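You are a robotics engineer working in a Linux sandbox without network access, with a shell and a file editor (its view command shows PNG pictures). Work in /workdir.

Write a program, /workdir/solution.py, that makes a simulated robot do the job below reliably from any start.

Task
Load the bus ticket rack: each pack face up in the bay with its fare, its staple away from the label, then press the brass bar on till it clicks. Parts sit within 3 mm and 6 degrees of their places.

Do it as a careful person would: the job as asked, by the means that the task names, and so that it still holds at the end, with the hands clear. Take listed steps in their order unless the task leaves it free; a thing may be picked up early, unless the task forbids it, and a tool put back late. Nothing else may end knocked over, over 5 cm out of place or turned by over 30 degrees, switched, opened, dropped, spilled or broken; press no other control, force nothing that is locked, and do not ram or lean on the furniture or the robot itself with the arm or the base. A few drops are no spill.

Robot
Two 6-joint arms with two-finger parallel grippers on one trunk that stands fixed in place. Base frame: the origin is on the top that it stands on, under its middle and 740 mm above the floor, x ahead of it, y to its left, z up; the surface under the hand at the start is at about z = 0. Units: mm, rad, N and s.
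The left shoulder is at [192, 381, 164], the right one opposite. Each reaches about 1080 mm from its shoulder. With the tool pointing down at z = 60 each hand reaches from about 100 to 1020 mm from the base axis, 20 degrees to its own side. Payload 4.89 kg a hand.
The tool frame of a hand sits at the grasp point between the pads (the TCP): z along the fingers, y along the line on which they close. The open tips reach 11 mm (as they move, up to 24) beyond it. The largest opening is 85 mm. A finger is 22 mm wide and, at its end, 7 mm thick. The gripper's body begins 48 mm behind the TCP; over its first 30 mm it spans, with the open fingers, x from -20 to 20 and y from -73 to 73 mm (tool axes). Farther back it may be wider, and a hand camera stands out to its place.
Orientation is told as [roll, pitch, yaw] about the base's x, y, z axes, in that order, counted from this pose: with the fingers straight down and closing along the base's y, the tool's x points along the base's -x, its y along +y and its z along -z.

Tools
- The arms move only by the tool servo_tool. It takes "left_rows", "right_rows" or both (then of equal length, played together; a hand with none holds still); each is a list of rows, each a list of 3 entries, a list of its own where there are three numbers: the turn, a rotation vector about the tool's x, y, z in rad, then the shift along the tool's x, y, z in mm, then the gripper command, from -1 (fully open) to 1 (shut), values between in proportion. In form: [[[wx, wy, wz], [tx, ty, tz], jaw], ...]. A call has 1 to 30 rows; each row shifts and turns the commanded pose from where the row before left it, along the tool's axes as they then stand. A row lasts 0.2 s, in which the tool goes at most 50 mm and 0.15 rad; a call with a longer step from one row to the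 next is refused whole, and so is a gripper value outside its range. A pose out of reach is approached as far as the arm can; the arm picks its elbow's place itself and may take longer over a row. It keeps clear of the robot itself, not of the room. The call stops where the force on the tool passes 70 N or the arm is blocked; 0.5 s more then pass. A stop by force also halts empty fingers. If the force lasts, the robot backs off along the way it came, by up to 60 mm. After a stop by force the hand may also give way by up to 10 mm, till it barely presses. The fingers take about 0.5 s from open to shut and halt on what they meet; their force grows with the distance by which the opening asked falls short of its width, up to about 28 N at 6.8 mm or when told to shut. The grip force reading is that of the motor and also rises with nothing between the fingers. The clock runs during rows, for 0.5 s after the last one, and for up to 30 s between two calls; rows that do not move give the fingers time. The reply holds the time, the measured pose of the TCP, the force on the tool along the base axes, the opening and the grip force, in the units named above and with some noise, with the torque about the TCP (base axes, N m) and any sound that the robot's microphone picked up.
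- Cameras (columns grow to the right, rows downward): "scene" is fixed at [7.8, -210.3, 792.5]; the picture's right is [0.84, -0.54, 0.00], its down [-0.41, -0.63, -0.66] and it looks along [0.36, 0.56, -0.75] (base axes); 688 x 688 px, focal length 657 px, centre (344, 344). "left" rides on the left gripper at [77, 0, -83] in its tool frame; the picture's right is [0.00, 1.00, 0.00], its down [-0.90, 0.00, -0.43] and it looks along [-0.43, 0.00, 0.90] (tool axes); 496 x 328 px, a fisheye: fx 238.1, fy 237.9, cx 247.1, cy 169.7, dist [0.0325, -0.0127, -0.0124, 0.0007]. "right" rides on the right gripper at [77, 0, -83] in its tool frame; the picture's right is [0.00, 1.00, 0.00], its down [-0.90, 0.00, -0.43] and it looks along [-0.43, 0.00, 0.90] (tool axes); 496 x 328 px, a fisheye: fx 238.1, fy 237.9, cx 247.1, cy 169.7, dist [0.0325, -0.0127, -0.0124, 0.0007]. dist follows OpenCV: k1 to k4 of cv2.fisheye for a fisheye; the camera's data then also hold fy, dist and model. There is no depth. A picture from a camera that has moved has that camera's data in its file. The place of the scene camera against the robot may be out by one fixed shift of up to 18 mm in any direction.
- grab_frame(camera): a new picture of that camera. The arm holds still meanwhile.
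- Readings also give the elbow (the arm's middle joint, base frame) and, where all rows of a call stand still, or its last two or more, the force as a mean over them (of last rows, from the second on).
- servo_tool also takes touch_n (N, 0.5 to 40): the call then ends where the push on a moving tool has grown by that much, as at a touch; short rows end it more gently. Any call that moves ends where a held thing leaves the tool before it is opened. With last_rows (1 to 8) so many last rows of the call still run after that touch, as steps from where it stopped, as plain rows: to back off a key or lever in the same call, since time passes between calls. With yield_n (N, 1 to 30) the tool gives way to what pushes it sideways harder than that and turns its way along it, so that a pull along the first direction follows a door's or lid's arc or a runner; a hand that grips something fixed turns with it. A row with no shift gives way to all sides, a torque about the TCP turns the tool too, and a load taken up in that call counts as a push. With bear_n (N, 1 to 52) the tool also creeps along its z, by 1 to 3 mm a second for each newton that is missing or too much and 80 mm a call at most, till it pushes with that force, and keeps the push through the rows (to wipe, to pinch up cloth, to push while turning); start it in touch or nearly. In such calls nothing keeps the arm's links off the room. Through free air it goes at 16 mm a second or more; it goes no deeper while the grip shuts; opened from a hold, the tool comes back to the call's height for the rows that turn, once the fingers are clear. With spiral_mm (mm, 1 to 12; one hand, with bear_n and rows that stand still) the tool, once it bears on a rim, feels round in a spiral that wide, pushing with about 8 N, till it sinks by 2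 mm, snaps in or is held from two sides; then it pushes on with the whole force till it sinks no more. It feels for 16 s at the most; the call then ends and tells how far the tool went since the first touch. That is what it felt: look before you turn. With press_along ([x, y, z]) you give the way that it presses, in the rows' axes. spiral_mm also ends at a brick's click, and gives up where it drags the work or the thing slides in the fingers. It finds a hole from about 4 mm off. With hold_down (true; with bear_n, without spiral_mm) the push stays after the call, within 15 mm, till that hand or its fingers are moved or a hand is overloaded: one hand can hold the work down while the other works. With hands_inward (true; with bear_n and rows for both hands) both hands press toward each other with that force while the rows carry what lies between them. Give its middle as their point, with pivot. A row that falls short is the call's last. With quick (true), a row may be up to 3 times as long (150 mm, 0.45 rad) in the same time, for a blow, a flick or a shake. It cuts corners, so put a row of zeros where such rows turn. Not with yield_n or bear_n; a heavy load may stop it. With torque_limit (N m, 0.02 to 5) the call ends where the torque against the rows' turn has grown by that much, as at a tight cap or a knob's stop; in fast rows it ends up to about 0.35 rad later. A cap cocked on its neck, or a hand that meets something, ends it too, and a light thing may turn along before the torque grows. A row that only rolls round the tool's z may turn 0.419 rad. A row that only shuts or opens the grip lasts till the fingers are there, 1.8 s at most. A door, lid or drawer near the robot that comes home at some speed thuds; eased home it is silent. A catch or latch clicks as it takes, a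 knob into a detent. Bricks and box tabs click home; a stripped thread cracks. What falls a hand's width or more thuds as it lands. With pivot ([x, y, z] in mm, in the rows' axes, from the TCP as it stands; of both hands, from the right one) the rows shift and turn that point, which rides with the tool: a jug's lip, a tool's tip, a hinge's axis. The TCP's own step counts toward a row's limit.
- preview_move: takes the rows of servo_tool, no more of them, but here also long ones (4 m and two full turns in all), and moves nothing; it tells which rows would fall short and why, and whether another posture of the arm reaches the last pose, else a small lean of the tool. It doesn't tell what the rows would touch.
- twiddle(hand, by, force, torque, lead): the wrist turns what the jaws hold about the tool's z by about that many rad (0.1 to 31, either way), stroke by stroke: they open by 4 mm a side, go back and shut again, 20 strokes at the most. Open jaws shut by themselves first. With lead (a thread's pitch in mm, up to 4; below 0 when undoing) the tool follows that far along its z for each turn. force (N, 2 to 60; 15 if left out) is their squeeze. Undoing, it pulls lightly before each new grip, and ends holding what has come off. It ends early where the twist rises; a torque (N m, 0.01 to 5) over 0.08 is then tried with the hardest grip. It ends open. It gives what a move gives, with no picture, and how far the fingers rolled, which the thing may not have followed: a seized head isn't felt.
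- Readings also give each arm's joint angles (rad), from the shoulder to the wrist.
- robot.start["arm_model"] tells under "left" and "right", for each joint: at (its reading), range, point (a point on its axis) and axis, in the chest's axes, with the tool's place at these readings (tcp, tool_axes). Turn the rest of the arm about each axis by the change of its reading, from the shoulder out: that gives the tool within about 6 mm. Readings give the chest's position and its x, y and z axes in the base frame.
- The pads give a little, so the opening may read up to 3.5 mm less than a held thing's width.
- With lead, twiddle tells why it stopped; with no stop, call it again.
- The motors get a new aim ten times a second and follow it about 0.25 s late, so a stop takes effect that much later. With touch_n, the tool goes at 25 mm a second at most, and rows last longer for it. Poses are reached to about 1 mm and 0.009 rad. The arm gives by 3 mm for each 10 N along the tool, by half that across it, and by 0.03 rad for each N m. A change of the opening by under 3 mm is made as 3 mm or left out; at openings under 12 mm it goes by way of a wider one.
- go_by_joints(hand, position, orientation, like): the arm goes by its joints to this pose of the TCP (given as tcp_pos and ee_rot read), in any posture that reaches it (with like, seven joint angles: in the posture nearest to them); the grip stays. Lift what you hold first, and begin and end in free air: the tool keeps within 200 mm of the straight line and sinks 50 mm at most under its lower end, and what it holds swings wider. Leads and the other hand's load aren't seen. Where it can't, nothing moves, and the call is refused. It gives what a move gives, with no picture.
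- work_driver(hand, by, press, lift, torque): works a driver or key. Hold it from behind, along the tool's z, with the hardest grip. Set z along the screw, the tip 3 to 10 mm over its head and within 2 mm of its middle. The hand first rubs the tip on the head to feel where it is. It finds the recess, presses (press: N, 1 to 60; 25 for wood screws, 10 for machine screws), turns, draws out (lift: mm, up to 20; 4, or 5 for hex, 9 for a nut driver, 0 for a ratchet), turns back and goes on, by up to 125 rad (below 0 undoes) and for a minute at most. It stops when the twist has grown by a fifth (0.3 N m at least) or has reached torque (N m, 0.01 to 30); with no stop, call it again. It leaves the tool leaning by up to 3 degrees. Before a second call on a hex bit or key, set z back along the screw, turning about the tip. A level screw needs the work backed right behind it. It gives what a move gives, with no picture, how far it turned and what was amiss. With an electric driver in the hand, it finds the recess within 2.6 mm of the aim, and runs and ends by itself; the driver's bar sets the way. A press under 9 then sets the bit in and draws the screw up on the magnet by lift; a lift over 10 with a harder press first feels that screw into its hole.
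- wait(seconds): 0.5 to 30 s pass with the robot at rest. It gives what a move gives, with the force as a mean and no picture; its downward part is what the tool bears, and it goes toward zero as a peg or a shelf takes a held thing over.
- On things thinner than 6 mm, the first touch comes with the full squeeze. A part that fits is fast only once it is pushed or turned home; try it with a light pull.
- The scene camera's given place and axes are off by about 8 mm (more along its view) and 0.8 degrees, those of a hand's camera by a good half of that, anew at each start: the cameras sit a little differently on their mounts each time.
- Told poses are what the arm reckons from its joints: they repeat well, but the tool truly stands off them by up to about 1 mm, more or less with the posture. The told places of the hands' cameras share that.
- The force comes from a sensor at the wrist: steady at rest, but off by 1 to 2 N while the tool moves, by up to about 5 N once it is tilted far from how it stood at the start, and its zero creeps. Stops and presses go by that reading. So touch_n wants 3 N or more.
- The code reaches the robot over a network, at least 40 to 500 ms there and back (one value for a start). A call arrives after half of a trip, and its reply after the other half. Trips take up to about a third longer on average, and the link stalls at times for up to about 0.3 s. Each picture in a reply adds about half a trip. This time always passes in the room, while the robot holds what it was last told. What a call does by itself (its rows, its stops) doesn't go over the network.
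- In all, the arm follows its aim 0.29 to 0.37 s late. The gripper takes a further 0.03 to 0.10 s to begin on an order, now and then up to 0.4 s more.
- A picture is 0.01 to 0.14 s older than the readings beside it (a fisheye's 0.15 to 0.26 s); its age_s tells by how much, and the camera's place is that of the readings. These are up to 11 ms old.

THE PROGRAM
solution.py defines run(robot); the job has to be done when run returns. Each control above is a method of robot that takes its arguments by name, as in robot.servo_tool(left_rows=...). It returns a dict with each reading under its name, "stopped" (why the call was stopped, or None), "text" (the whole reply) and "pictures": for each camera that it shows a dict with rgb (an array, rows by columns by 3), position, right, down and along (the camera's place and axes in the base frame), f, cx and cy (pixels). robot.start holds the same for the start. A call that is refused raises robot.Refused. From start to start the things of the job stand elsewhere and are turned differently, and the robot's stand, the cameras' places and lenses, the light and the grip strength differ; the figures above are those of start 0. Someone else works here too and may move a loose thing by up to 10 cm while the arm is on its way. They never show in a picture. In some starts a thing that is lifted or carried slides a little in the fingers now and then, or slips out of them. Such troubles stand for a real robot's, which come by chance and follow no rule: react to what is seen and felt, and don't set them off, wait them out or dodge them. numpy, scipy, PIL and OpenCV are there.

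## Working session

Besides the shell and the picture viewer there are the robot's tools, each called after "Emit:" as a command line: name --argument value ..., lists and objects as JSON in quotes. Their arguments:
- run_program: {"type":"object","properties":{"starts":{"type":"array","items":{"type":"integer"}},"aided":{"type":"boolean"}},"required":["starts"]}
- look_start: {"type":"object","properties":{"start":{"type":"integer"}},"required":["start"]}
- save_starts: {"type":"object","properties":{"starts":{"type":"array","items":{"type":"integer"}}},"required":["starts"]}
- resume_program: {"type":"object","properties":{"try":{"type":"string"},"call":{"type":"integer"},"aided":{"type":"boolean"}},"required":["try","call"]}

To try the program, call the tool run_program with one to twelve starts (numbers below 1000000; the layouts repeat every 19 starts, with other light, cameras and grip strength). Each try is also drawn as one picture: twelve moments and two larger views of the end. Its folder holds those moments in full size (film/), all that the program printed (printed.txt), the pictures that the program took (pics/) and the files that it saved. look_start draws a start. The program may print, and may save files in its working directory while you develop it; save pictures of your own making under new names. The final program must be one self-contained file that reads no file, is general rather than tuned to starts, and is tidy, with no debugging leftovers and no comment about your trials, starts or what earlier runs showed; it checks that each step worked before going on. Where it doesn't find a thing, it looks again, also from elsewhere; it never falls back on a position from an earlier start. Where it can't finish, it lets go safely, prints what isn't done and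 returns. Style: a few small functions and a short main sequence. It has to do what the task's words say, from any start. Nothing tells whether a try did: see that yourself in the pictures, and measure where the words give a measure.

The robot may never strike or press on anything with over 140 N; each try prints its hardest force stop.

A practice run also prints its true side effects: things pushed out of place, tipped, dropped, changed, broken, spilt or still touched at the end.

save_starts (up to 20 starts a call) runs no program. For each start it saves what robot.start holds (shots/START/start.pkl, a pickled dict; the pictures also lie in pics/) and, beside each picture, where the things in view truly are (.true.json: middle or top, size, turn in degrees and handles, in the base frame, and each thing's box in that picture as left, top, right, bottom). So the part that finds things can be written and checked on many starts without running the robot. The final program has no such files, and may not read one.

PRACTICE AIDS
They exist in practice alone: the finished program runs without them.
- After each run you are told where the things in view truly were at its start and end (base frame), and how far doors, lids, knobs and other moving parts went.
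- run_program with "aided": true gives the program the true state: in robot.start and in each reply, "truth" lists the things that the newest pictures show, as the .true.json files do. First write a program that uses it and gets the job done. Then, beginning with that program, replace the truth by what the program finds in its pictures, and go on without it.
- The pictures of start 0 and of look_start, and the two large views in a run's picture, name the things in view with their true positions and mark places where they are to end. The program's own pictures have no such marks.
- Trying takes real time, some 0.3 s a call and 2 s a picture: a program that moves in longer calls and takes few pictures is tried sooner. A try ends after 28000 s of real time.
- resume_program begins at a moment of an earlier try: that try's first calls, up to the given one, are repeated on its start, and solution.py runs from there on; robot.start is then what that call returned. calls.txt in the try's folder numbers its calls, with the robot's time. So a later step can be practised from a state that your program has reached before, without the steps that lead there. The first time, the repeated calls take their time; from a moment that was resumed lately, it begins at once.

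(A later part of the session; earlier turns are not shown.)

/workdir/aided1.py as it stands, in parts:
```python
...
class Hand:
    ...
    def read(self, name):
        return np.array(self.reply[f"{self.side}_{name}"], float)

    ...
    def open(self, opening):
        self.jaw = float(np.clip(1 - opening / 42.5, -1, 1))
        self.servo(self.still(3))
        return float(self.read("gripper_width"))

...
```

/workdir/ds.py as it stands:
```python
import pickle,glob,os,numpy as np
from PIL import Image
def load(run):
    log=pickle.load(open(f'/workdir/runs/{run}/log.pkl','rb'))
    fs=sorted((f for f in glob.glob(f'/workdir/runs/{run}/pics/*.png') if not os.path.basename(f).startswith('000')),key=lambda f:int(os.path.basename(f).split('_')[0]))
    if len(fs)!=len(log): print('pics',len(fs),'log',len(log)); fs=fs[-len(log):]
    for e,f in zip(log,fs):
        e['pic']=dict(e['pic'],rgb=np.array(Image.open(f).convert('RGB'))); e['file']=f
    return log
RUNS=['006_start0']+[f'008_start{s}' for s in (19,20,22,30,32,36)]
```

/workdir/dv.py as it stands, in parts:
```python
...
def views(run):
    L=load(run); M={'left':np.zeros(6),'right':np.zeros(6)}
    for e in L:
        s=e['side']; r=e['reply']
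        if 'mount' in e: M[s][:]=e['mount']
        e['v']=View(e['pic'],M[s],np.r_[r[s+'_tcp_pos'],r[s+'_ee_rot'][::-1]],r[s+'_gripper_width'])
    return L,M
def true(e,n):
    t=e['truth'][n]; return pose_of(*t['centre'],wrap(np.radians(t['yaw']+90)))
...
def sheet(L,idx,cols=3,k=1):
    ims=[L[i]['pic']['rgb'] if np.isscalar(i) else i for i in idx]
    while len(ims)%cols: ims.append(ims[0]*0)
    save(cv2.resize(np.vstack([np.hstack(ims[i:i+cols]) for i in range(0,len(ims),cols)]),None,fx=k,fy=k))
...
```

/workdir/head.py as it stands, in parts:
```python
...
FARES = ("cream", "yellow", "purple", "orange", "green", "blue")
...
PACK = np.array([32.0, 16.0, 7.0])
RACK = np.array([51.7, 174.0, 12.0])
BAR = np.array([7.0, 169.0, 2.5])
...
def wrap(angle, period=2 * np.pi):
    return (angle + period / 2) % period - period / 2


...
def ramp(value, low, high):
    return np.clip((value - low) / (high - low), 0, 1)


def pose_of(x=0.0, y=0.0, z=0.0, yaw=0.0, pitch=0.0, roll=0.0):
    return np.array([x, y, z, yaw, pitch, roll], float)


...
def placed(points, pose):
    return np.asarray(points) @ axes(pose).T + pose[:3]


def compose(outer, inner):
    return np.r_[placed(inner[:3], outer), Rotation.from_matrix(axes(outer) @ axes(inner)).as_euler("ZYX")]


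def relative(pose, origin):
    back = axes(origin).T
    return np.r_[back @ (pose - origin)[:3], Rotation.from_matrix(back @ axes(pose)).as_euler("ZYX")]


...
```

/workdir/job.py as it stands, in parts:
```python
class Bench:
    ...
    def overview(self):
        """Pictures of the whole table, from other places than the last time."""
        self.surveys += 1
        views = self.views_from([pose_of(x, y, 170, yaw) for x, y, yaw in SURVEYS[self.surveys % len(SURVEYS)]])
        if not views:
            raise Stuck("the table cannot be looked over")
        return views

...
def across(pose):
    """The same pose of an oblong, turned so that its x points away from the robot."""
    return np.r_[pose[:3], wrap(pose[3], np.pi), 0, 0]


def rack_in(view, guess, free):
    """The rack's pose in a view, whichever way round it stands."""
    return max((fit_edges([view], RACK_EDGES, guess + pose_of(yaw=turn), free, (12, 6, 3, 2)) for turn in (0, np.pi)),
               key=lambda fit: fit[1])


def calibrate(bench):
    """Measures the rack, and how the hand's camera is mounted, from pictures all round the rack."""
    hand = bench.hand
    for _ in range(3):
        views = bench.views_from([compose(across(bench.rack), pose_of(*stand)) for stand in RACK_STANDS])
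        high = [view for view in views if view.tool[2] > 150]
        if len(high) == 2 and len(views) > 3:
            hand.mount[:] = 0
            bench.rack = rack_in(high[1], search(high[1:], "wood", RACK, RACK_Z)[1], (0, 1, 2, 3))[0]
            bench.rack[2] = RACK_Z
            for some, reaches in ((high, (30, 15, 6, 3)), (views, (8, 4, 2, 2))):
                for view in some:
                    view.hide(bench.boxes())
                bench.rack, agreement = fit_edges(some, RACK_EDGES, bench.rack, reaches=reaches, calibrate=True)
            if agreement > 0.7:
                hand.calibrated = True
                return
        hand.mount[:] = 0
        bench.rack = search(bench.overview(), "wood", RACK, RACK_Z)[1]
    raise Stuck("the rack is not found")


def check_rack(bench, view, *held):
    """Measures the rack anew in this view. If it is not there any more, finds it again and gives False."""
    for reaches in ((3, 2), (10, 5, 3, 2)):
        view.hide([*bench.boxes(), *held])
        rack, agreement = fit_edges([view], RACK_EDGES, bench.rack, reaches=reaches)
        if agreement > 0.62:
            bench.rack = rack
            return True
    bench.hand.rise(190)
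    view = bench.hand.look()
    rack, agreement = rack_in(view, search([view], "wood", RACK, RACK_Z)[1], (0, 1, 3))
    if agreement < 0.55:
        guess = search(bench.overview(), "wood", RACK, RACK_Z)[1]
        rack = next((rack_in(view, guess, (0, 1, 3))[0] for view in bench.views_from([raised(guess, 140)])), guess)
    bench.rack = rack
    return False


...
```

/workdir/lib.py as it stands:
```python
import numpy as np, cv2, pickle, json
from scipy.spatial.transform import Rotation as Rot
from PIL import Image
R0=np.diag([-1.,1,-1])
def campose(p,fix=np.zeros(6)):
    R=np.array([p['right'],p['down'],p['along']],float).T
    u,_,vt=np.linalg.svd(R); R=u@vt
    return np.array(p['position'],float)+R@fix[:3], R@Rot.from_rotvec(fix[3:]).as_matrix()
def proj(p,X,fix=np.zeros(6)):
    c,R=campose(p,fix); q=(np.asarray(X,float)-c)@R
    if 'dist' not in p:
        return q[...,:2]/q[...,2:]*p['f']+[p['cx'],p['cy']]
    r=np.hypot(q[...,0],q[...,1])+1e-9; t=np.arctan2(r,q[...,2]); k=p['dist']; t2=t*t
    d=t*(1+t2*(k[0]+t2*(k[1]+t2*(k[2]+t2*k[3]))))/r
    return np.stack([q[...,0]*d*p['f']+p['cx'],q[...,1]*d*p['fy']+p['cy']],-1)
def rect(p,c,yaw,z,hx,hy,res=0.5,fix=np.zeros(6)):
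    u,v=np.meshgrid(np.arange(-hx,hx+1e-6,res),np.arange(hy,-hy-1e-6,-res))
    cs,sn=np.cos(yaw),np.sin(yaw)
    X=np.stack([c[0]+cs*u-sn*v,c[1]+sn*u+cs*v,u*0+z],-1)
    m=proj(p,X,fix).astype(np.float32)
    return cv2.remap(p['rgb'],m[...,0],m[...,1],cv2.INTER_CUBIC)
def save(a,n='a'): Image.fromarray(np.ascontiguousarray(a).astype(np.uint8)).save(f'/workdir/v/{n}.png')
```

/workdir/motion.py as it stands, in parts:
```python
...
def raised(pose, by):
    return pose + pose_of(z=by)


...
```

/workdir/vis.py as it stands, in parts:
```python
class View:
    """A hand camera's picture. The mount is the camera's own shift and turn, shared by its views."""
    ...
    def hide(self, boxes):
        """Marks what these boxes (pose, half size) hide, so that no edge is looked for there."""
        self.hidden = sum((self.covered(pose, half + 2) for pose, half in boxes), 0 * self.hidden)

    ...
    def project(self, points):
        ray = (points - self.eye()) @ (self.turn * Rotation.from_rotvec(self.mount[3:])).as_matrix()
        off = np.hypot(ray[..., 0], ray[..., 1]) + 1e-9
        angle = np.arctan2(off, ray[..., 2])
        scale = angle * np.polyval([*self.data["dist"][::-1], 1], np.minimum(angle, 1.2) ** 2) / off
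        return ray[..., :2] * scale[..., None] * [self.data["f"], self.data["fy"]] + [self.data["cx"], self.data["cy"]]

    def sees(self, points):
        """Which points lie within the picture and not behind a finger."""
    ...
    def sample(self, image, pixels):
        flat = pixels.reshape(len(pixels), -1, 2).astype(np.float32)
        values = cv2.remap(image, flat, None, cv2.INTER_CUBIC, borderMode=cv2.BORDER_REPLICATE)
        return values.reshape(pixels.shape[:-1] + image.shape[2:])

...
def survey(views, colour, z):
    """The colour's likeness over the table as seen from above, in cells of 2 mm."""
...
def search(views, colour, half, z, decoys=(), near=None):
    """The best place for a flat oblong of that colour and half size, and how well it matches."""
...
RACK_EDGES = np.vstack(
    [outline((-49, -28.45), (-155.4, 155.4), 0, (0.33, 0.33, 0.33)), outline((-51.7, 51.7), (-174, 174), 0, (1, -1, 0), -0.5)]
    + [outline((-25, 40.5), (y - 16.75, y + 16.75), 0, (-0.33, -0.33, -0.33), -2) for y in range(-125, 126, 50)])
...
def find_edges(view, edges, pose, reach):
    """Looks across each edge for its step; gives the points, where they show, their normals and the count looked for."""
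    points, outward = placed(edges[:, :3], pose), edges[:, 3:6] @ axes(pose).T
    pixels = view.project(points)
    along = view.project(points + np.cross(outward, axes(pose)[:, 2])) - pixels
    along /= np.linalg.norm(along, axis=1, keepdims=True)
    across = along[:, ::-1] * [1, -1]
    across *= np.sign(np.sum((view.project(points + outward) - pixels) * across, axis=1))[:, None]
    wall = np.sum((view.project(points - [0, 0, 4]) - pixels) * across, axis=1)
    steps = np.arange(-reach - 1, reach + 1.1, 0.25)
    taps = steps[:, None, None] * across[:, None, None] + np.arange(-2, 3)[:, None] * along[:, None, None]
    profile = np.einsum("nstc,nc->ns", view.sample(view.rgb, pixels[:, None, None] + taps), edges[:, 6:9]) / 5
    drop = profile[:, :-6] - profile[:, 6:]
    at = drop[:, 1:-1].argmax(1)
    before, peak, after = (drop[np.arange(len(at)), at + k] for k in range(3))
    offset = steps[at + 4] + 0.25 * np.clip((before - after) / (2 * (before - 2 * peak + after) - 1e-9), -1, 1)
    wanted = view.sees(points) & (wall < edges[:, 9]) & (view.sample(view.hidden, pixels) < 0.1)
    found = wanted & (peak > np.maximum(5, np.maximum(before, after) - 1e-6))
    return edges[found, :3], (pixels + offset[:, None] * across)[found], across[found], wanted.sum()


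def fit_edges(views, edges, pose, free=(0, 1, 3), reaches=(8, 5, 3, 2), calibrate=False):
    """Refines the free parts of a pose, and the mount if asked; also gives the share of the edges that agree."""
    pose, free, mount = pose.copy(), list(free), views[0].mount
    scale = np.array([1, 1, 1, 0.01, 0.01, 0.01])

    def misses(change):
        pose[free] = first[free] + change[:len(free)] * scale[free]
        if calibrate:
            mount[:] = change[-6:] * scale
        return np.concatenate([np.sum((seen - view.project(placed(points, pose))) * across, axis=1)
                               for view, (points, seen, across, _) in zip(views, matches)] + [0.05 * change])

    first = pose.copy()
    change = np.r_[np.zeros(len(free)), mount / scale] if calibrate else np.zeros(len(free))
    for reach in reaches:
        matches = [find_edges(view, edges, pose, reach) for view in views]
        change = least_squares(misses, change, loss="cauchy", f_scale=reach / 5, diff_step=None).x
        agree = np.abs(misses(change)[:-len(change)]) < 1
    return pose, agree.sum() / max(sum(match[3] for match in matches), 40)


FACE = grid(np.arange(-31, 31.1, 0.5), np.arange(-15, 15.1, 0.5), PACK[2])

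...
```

```bash
cd /workdir && cat > t8.py <<'E'
from dv import *
import glob,os,sys
runs=[os.path.basename(r) for r in sorted(glob.glob('runs/01[234]_*'))]
old=View.likeness
def like(self,colour):
    if colour!='any': return old(self,colour)
    return ramp(np.hypot(*np.moveaxis(self.chroma,2,0)),0.14,0.22)
View.likeness=like
for run in runs:
    L,M=views(run); rack=true(L[3],'ticket rack'); rack[2]=24
    out=[]
    sets=[list(range(4))]+[[i] for i,e in enumerate(L) if 'calibrate' in e['tag'] and e['v'].tool[2]>150 and e['v'].tool[2]<166 and abs(e['v'].tool[3])<1][:2]+[[len(L)-1]]
    for s in sets:
        V=[L[i]['v'] for i in s]
        for v in V: v.mount=np.zeros(6)
        for c in ('wood','any'):
            sc,p=search(V,c,RACK,24); out.append(f'{sc:.2f}:{np.linalg.norm((p-rack)[:2]):2.0f}')
        out.append('|')
    print(run,*out,flush=True)
E
time python3 t8.py
```

```text
012_start38 0.81: 3 0.80: 3 | 0.80: 1 0.79: 1 | 0.60: 6 0.74: 6 | 0.48: 5 0.75: 6 |
012_start39 0.84: 1 0.79: 1 | 0.81: 3 0.76: 3 | 0.46:10 0.68:34 | 0.39:30 0.66:36 |
012_start40 0.85: 6 0.86: 6 | 0.84: 4 0.84: 4 | 0.48: 0 0.74: 2 | 0.42: 2 0.74: 2 |
012_start41 0.87: 6 0.87: 4 | 0.89: 5 0.87: 5 | 0.51: 5 0.81: 5 |
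012_start42 0.76: 4 0.74: 4 | 0.74: 1 0.69: 1 | 0.54: 4 0.81: 4 | 0.47: 4 0.73: 4 |
012_start43 0.82: 3 0.81: 3 | 0.85: 3 0.82: 3 | 0.49: 3 0.77: 3 |
013_start44 0.70: 4 0.67: 4 | 0.66:17 0.68:19 | 0.37:31 0.66:30 |
013_start45 0.78: 2 0.80: 2 | 0.78:12 0.78:12 | 0.49: 9 0.72: 9 | 0.46: 4 0.74: 4 |
013_start46 0.83: 6 0.84: 6 | 0.84: 8 0.84: 6 | 0.47: 6 0.79: 6 |
013_start47 0.86: 5 0.85: 5 | 0.86: 4 0.86: 4 | 0.46: 2 0.73: 2 | 0.44: 2 0.75: 2 |
013_start48 0.84: 2 0.83: 2 | 0.89: 4 0.84: 4 | 0.58: 3 0.72: 3 | 0.50: 0 0.75: 0 |
013_start49 0.78: 4 0.79: 4 | 0.81: 8 0.84: 9 | 0.50: 4 0.82: 4 |
013_start50 0.86: 9 0.85: 9 | 0.85: 7 0.84: 8 | 0.48: 5 0.77: 5 | 0.47: 8 0.75: 8 |
014_start51 0.86: 8 0.84: 8 | 0.88: 6 0.85: 6 | 0.51: 6 0.79: 6 |
014_start52 0.85: 6 0.85: 6 | 0.86: 7 0.86: 7 | 0.49:36 0.67:26 | 0.24:16 0.28:201 |
014_start53 0.82: 3 0.83: 3 | 0.83: 4 0.84: 2 | 0.40: 4 0.74: 4 |
real	3m10.602s
user	3m8.760s
sys	0m1.650s
```

```bash
cd /workdir && cat > t9.py <<'E'
from dv import *
ims=[]
for run,i in (('013_start44',6),('014_start52',48),('013_start45',6)):
    L,M=views(run); v=L[i]['v']; v.mount=np.zeros(6)
    p,c=survey([v],'wood',24)
    top=v.sample(v.rgb,v.project(p))*v.sees(p)[...,None]
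    a=np.hstack([top[::-1,::-1][40:240,100:400],np.dstack([c*255]*3)[::-1,::-1][40:240,100:400]]).clip(0,255).astype(np.uint8)
    ims.append(np.hstack([v.data['rgb'],cv2.resize(a,(984,328))]))
save(np.vstack(ims))
E
python3 t9.py
```

```text
(no output)
```

View /workdir/v/a.png

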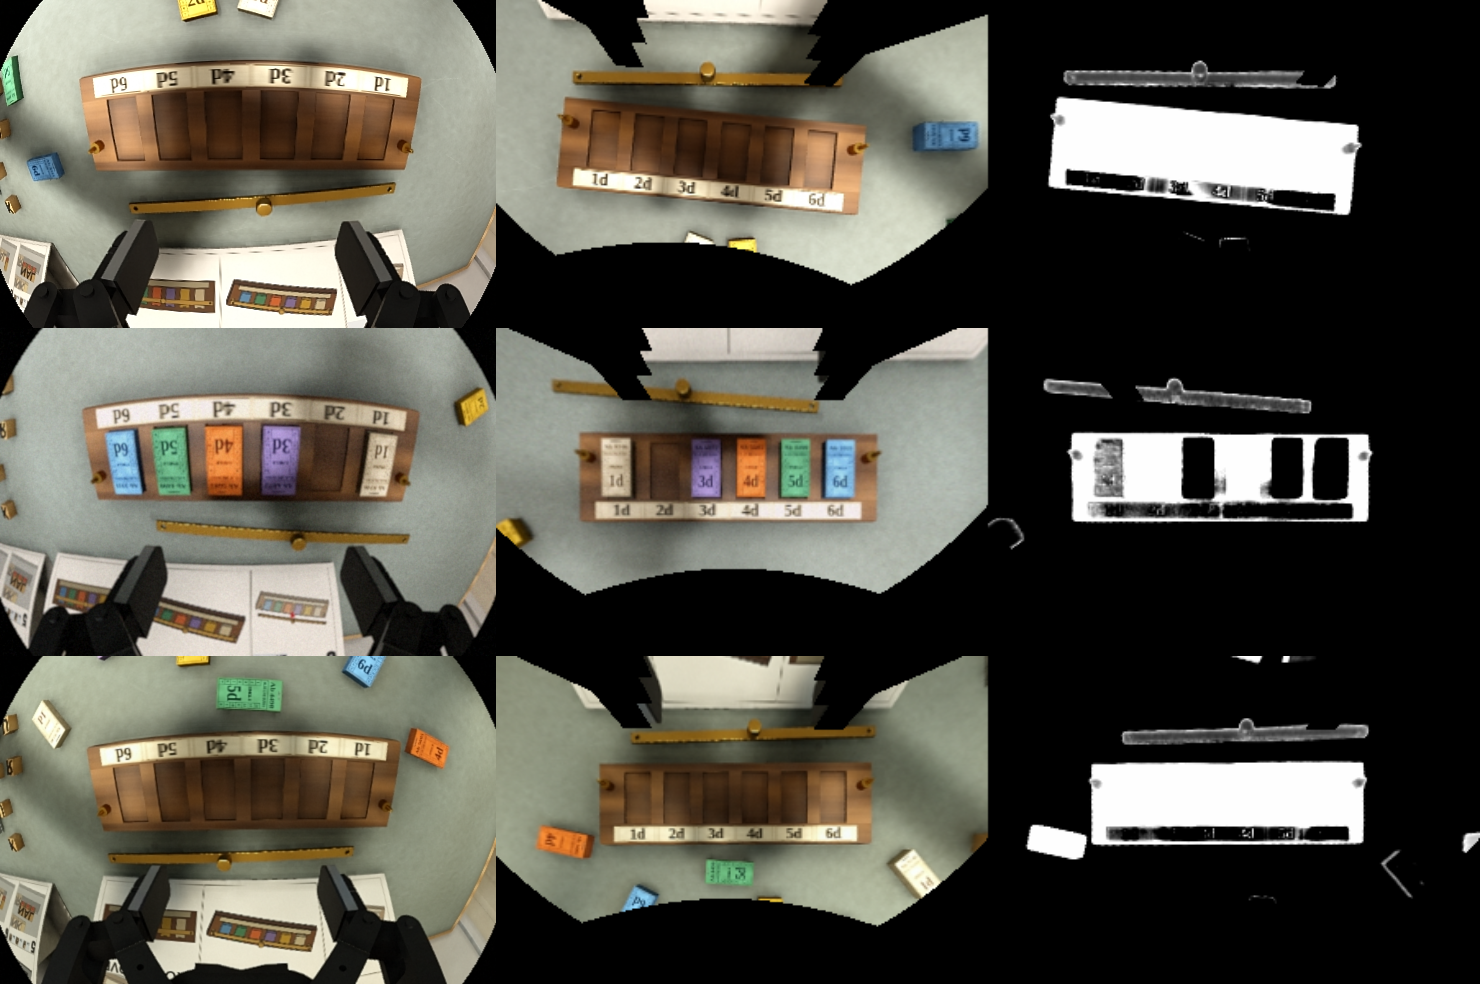

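```bash
cd /workdir && cat > t8.py <<'E'
from dv import *
import glob,os,sys,time
runs=[os.path.basename(r) for r in sorted(glob.glob('runs/01[234]_*'))]
for run in runs:
    L,M=views(run); rack=true(L[3],'ticket rack'); rack[2]=24
    out=[]
    sets=[i for i,e in enumerate(L) if 'calibrate' in e['tag'] and e['v'].tool[2]>150 and e['v'].tool[2]<166 and abs(e['v'].tool[3])<1][:2]
    for i in sets:
        v=L[i]['v']; v.mount=np.zeros(6)
        g=search([v],'wood',RACK,24)[1]
        fits=[fit_edges([v],RACK_EDGES,compose(g,pose_of(y=dy,yaw=t)),(0,1,2,3),(12,6,3,2)) for dy in (0,-16,16,-32,32) for t in (0,np.pi)]
        good=[a for p,a in fits if np.linalg.norm((p-rack)[:2])<14 and abs(wrap(p[3]-rack[3]))<0.1]
        bad=[a for p,a in fits if not(np.linalg.norm((p-rack)[:2])<14 and abs(wrap(p[3]-rack[3]))<0.1)]
        out.append(f'good {np.round(good,2)} bad {max(bad):.2f} |')
    print(run,*out,flush=True)
E
time python3 t8.py
```

```text
012_start38 good [0.92 0.92 0.91] bad 0.68 | good [0.89 0.89 0.89] bad 0.65 |
012_start39 good [0.91 0.91 0.91] bad 0.66 | good [0.81 0.81] bad 0.61 |
012_start40 good [0.9 0.9 0.9] bad 0.68 | good [0.92 0.92 0.92] bad 0.65 |
012_start41 good [0.87 0.87 0.87] bad 0.63 |
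012_start42 good [0.91 0.91 0.91] bad 0.67 | good [0.75 0.75 0.75] bad 0.60 |
012_start43 good [0.89 0.89 0.89] bad 0.63 |
013_start44 good [0.87] bad 0.54 |
013_start45 good [0.92 0.92] bad 0.70 | good [0.95 0.95] bad 0.70 |
013_start46 good [0.86 0.86] bad 0.66 |
013_start47 good [0.83 0.83 0.83] bad 0.62 | good [0.99 0.99 0.99] bad 0.69 |
013_start48 good [0.87 0.87 0.87] bad 0.65 | good [0.95 0.95 0.95] bad 0.71 |
013_start49 good [1. 1.] bad 0.77 |
013_start50 good [0.92 0.91 0.92] bad 0.67 | good [0.93 0.93 0.93] bad 0.68 |
014_start51 good [0.9 0.9 0.9] bad 0.65 |
014_start52 good [0.89 0.89 0.89] bad 0.65 | good [0.85 0.86] bad 0.63 |
014_start53 good [0.91 0.91 0.91] bad 0.67 |
real	1m20.812s
user	1m20.415s
sys	0m1.694s
```

```bash
cd /workdir && python3 - <<'E'
s=open('vis.py').read()
s=s.replace('''gives the points, where they show, their normals and the count looked for."""''','''gives the edges found, where they show, their normals, and those looked for."""''')
s=s.replace("return edges[found, :3], (pixels + offset[:, None] * across)[found], across[found], wanted.sum()","return edges[found], (pixels + offset[:, None] * across)[found], across[found], edges[wanted]")
s=s.replace("also gives the share of the edges that agree.","also gives the share of sides or ends that agree, whichever is less.")
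s=s.replace("view.project(placed(points, pose))) * across, axis=1)\n                               for view, (points, seen, across, _)","view.project(placed(found[:, :3], pose))) * across, axis=1)\n                               for view, (found, seen, across, _)")
old=s[s.index("        change = least_squares("):s.index("FACE = grid")]
s=s.replace(old,'''        change = least_squares(misses, change, loss="cauchy", f_scale=reach / 5).x
        agree = np.abs(misses(change)[:-len(change)]) < 1
    found, wanted = (np.abs(np.vstack([match[part] for match in matches])[:, 3:5]) for part in (0, 3))
    sides, ends = found[agree].sum(0) / np.maximum(wanted.sum(0), (30, 1))
    return pose, min(sides, ends) if wanted[:, 1].sum() > 14 else sides


''')
open('vis.py','w').write(s)
s=open('job.py').read()
old=s[s.index("def rack_in("):s.index("def calibrate")]
s=s.replace(old,'''def rack_in(view, guess, free):
    """The rack's pose in a view, whichever way round it stands and however far along the guess is out."""
    guesses = [compose(guess, pose_of(y=shift, yaw=turn)) for shift in range(-32, 33, 16) for turn in (0, np.pi)]
    return max((fit_edges([view], RACK_EDGES, guess, free, (12, 6, 3, 2)) for guess in guesses), key=lambda fit: fit[1])


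''')
open('job.py','w').write(s)
E
python3 t8.py | head -20
cat > t10.py <<'E'
from dv import *
import glob,os,sys,time
runs=[os.path.basename(r) for r in sorted(glob.glob('runs/01[234]_*'))]
R={}
for run in runs:
    L,M=views(run)
    for i,e in enumerate(L):
        k=e['tag'].split('/')[-1]
        if k not in('insert','load_pack','check_bays','lower_bar'): continue
        v=e['v']; v.mount=e['mount']; rack=true(e,'ticket rack'); rack[2]=24
        boxes=[(true(e,c+' ticket pack'),PACK) for c in FARES if c+' ticket pack' in e['truth'] and e['truth'][c+' ticket pack']['centre'][2]>20]
        if k=='lower_bar': boxes.append((raised(true(e,'keeper bar'),-8.5),BAR))
        v.hide(boxes)
        p,a=fit_edges([v],RACK_EDGES,rack,reaches=(3,2))
        p2,b=fit_edges([v],RACK_EDGES,compose(rack,pose_of(y=16)),reaches=(10,5,3,2))
        if np.linalg.norm((p2-p)[:2])<1: b=0
        R.setdefault(k,[]).append((a,b,run,i,*relative(p,rack)[:2]))
for k,r in R.items():
    a=np.array([x[0] for x in r]); b=np.array([x[1] for x in r])
    print(k,len(r),'true',np.percentile(a,[0,3,10,50]).round(2),'wrong',np.percentile(b,[50,90,97,100]).round(2),[x[2:4] for x in sorted(r)[:3]],'err',np.std([x[4:] for x in r],0).round(2))
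E
python3 t10.py
```

```text
012_start38 good [0.91 0.91 0.9 ] bad 0.39 | good [0.86 0.87 0.86] bad 0.47 |
012_start39 good [0.89 0.89 0.89] bad 0.40 | good [0.75 0.76] bad 0.56 |
012_start40 good [0.89 0.89 0.89] bad 0.41 | good [0.91 0.91 0.91] bad 0.51 |
012_start41 good [0.84 0.84 0.84] bad 0.39 |
012_start42 good [0.88 0.88 0.88] bad 0.39 | good [0.69 0.69 0.69] bad 0.50 |
012_start43 good [0.86 0.86 0.86] bad 0.41 |
013_start44 good [0.81] bad 0.42 |
013_start45 good [0.91 0.91] bad 0.36 | good [0.94 0.94] bad 0.49 |
013_start46 good [0.84 0.84] bad 0.37 |
013_start47 good [0.79 0.79 0.79] bad 0.39 | good [0.98 0.98 0.98] bad 0.51 |
013_start48 good [0.85 0.85 0.85] bad 0.39 | good [0.94 0.94 0.94] bad 0.52 |
013_start49 good [0.98 0.98] bad 0.42 |
013_start50 good [0.9  0.89 0.9 ] bad 0.36 | good [0.92 0.92 0.92] bad 0.44 |
014_start51 good [0.88 0.87 0.88] bad 0.40 |
014_start52 good [0.88 0.88 0.88] bad 0.39 | good [0.78 0.8 ] bad 0.46 |
014_start53 good [0.89 0.89 0.89] bad 0.37 |
insert 103 true [0.7  0.76 0.81 0.92] wrong [0.   0.18 0.8  0.97] [('013_start46', 38), ('013_start47', 30), ('014_start52', 30)] err [0.63 0.55]
load_pack 96 true [0.72 0.74 0.8  0.91] wrong [0.01 0.17 0.22 0.94] [('013_start47', 31), ('013_start45', 32), ('013_start50', 37)] err [0.61 0.54]
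check_bays 30 true [0.52 0.57 0.7  0.81] wrong [0.07 0.18 0.2  0.22] [('013_start45', 33), ('012_start41', 29), ('012_start43', 30)] err [0.59 0.72]
lower_bar 15 true [0.47 0.53 0.64 0.79] wrong [0.15 0.19 0.51 0.75] [('012_start41', 31), ('013_start47', 35), ('012_start42', 38)] err [0.68 0.52]
```

```bash
cd /workdir && python3 - <<'E'
s=open('job.py').read()
s=s.replace("if agreement > 0.7:\n                hand.calibrated","if agreement > 0.6:\n                hand.calibrated")
s=s.replace("if agreement > 0.62:\n            bench.rack = rack","if agreement > 0.42:\n            bench.rack = rack")
s=s.replace("    if agreement < 0.55:\n        guess = search(bench.overview()","    if agreement < 0.6:\n        guess = search(bench.overview()")
open('job.py','w').write(s)
E
grep -n "" runs/014_start53/trace.txt | sed -n '/DROP bar/,+32p' | cut -c1-140; python3 - <<'E'
from dv import *
L,M=views('014_start53')
idx=[i for i,e in enumerate(L) if 'approach_bar' in e['tag']][1:4]
print(idx, L[idx[0]]['truth']['keeper bar'])
sheet(L,idx[:2],1,2)
E
```

```text
396:812 DROP bar 0.95 [417.0, 199.0, 37.0] yaw -88.0 size [338.0, 18.0, 22.0]
397:813   look 76 (400.0 198.2 120.4 1.7 0.1 -0.1)
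398:813   search brass -> [0.81,(430.0 240.0 5.0 2.2)]
399:813   search brass -> [0.86,(422.0 220.0 22.0 2.2)]
400:813   search brass -> [0.89,(412.0 202.0 40.0 2.2)]
401:813   fit_edges -> [(408.3 207.8 2.5 1.6),0.12]
402:818   look 77 (339.4 196.2 149.9 1.7 0.0 0.1)
403:820   look 78 (399.7 197.6 169.8 1.7 0.0 0.1)
404:820   search brass -> [0.62,(430.0 170.0 5.0 2.2)]
405:820   search brass -> [0.71,(426.0 176.0 15.0 2.2)]
406:820   search brass -> [0.79,(420.0 188.0 25.0 2.2)]
407:820   search brass -> [0.84,(414.0 206.0 35.0 2.2)]
408:820   search brass -> [0.84,(410.0 198.0 45.0 2.2)]
409:820   fit_edges -> [(408.2 199.9 44.3 1.7 0.0 -0.4),0.59]
410:820   fit_edges -> [(408.1 199.8 44.4 1.7 0.0 -0.4),0.60]
411:820   fit_edges -> [(408.1 199.8 44.4 1.7 0.0 -0.3),0.59]
412:820  approach_bar -> (408.1 199.8 44.4 1.7 0.0 -0.4)
413:831   servo {'touch_n': 6} (408.1 200.4 73.1 1.7 0.0 0.1) [0.4, 0.7, 0.2] 36.8 
414:834  take -> True
415:840   look 79 (408.3 200.2 119.5 1.7 0.0 0.1)
416:840   search brass -> [0.82,(428.0 240.0 5.0 2.2)]
417:840   search brass -> [0.86,(422.0 180.0 22.0 2.2)]
418:840   search brass -> [0.88,(412.0 200.0 40.0 2.2)]
419:840   fit_edges -> [(411.2 202.5 2.5 4.4),0.08]
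420:846   look 80 (348.4 198.2 150.0 1.7 0.0 -0.2)
421:848   look 81 (408.4 200.3 169.7 1.7 0.0 -0.3)
422:848   search brass -> [0.61,(426.0 232.0 5.0 2.2)]
423:848   search brass -> [0.69,(424.0 178.0 15.0 2.2)]
424:848   search brass -> [0.78,(420.0 186.0 25.0 2.2)]
425:848   search brass -> [0.84,(414.0 204.0 35.0 2.2)]
426:848   search brass -> [0.83,(410.0 200.0 45.0 2.2)]
427:848   fit_edges -> [(408.3 199.7 44.2 1.7 0.0 -0.4),0.63]
428:848   fit_edges -> [(408.2 199.7 44.2 1.7 0.0 -0.4),0.63]
[76, 77, 78] {'name': 'keeper bar', 'centre': [417.0, 199.0, 37.0], 'size': [338.0, 18.0, 22.0], 'yaw': -88.0, 'tilt': 122, 'foot_top_z': [23.0, 50.0]}
```

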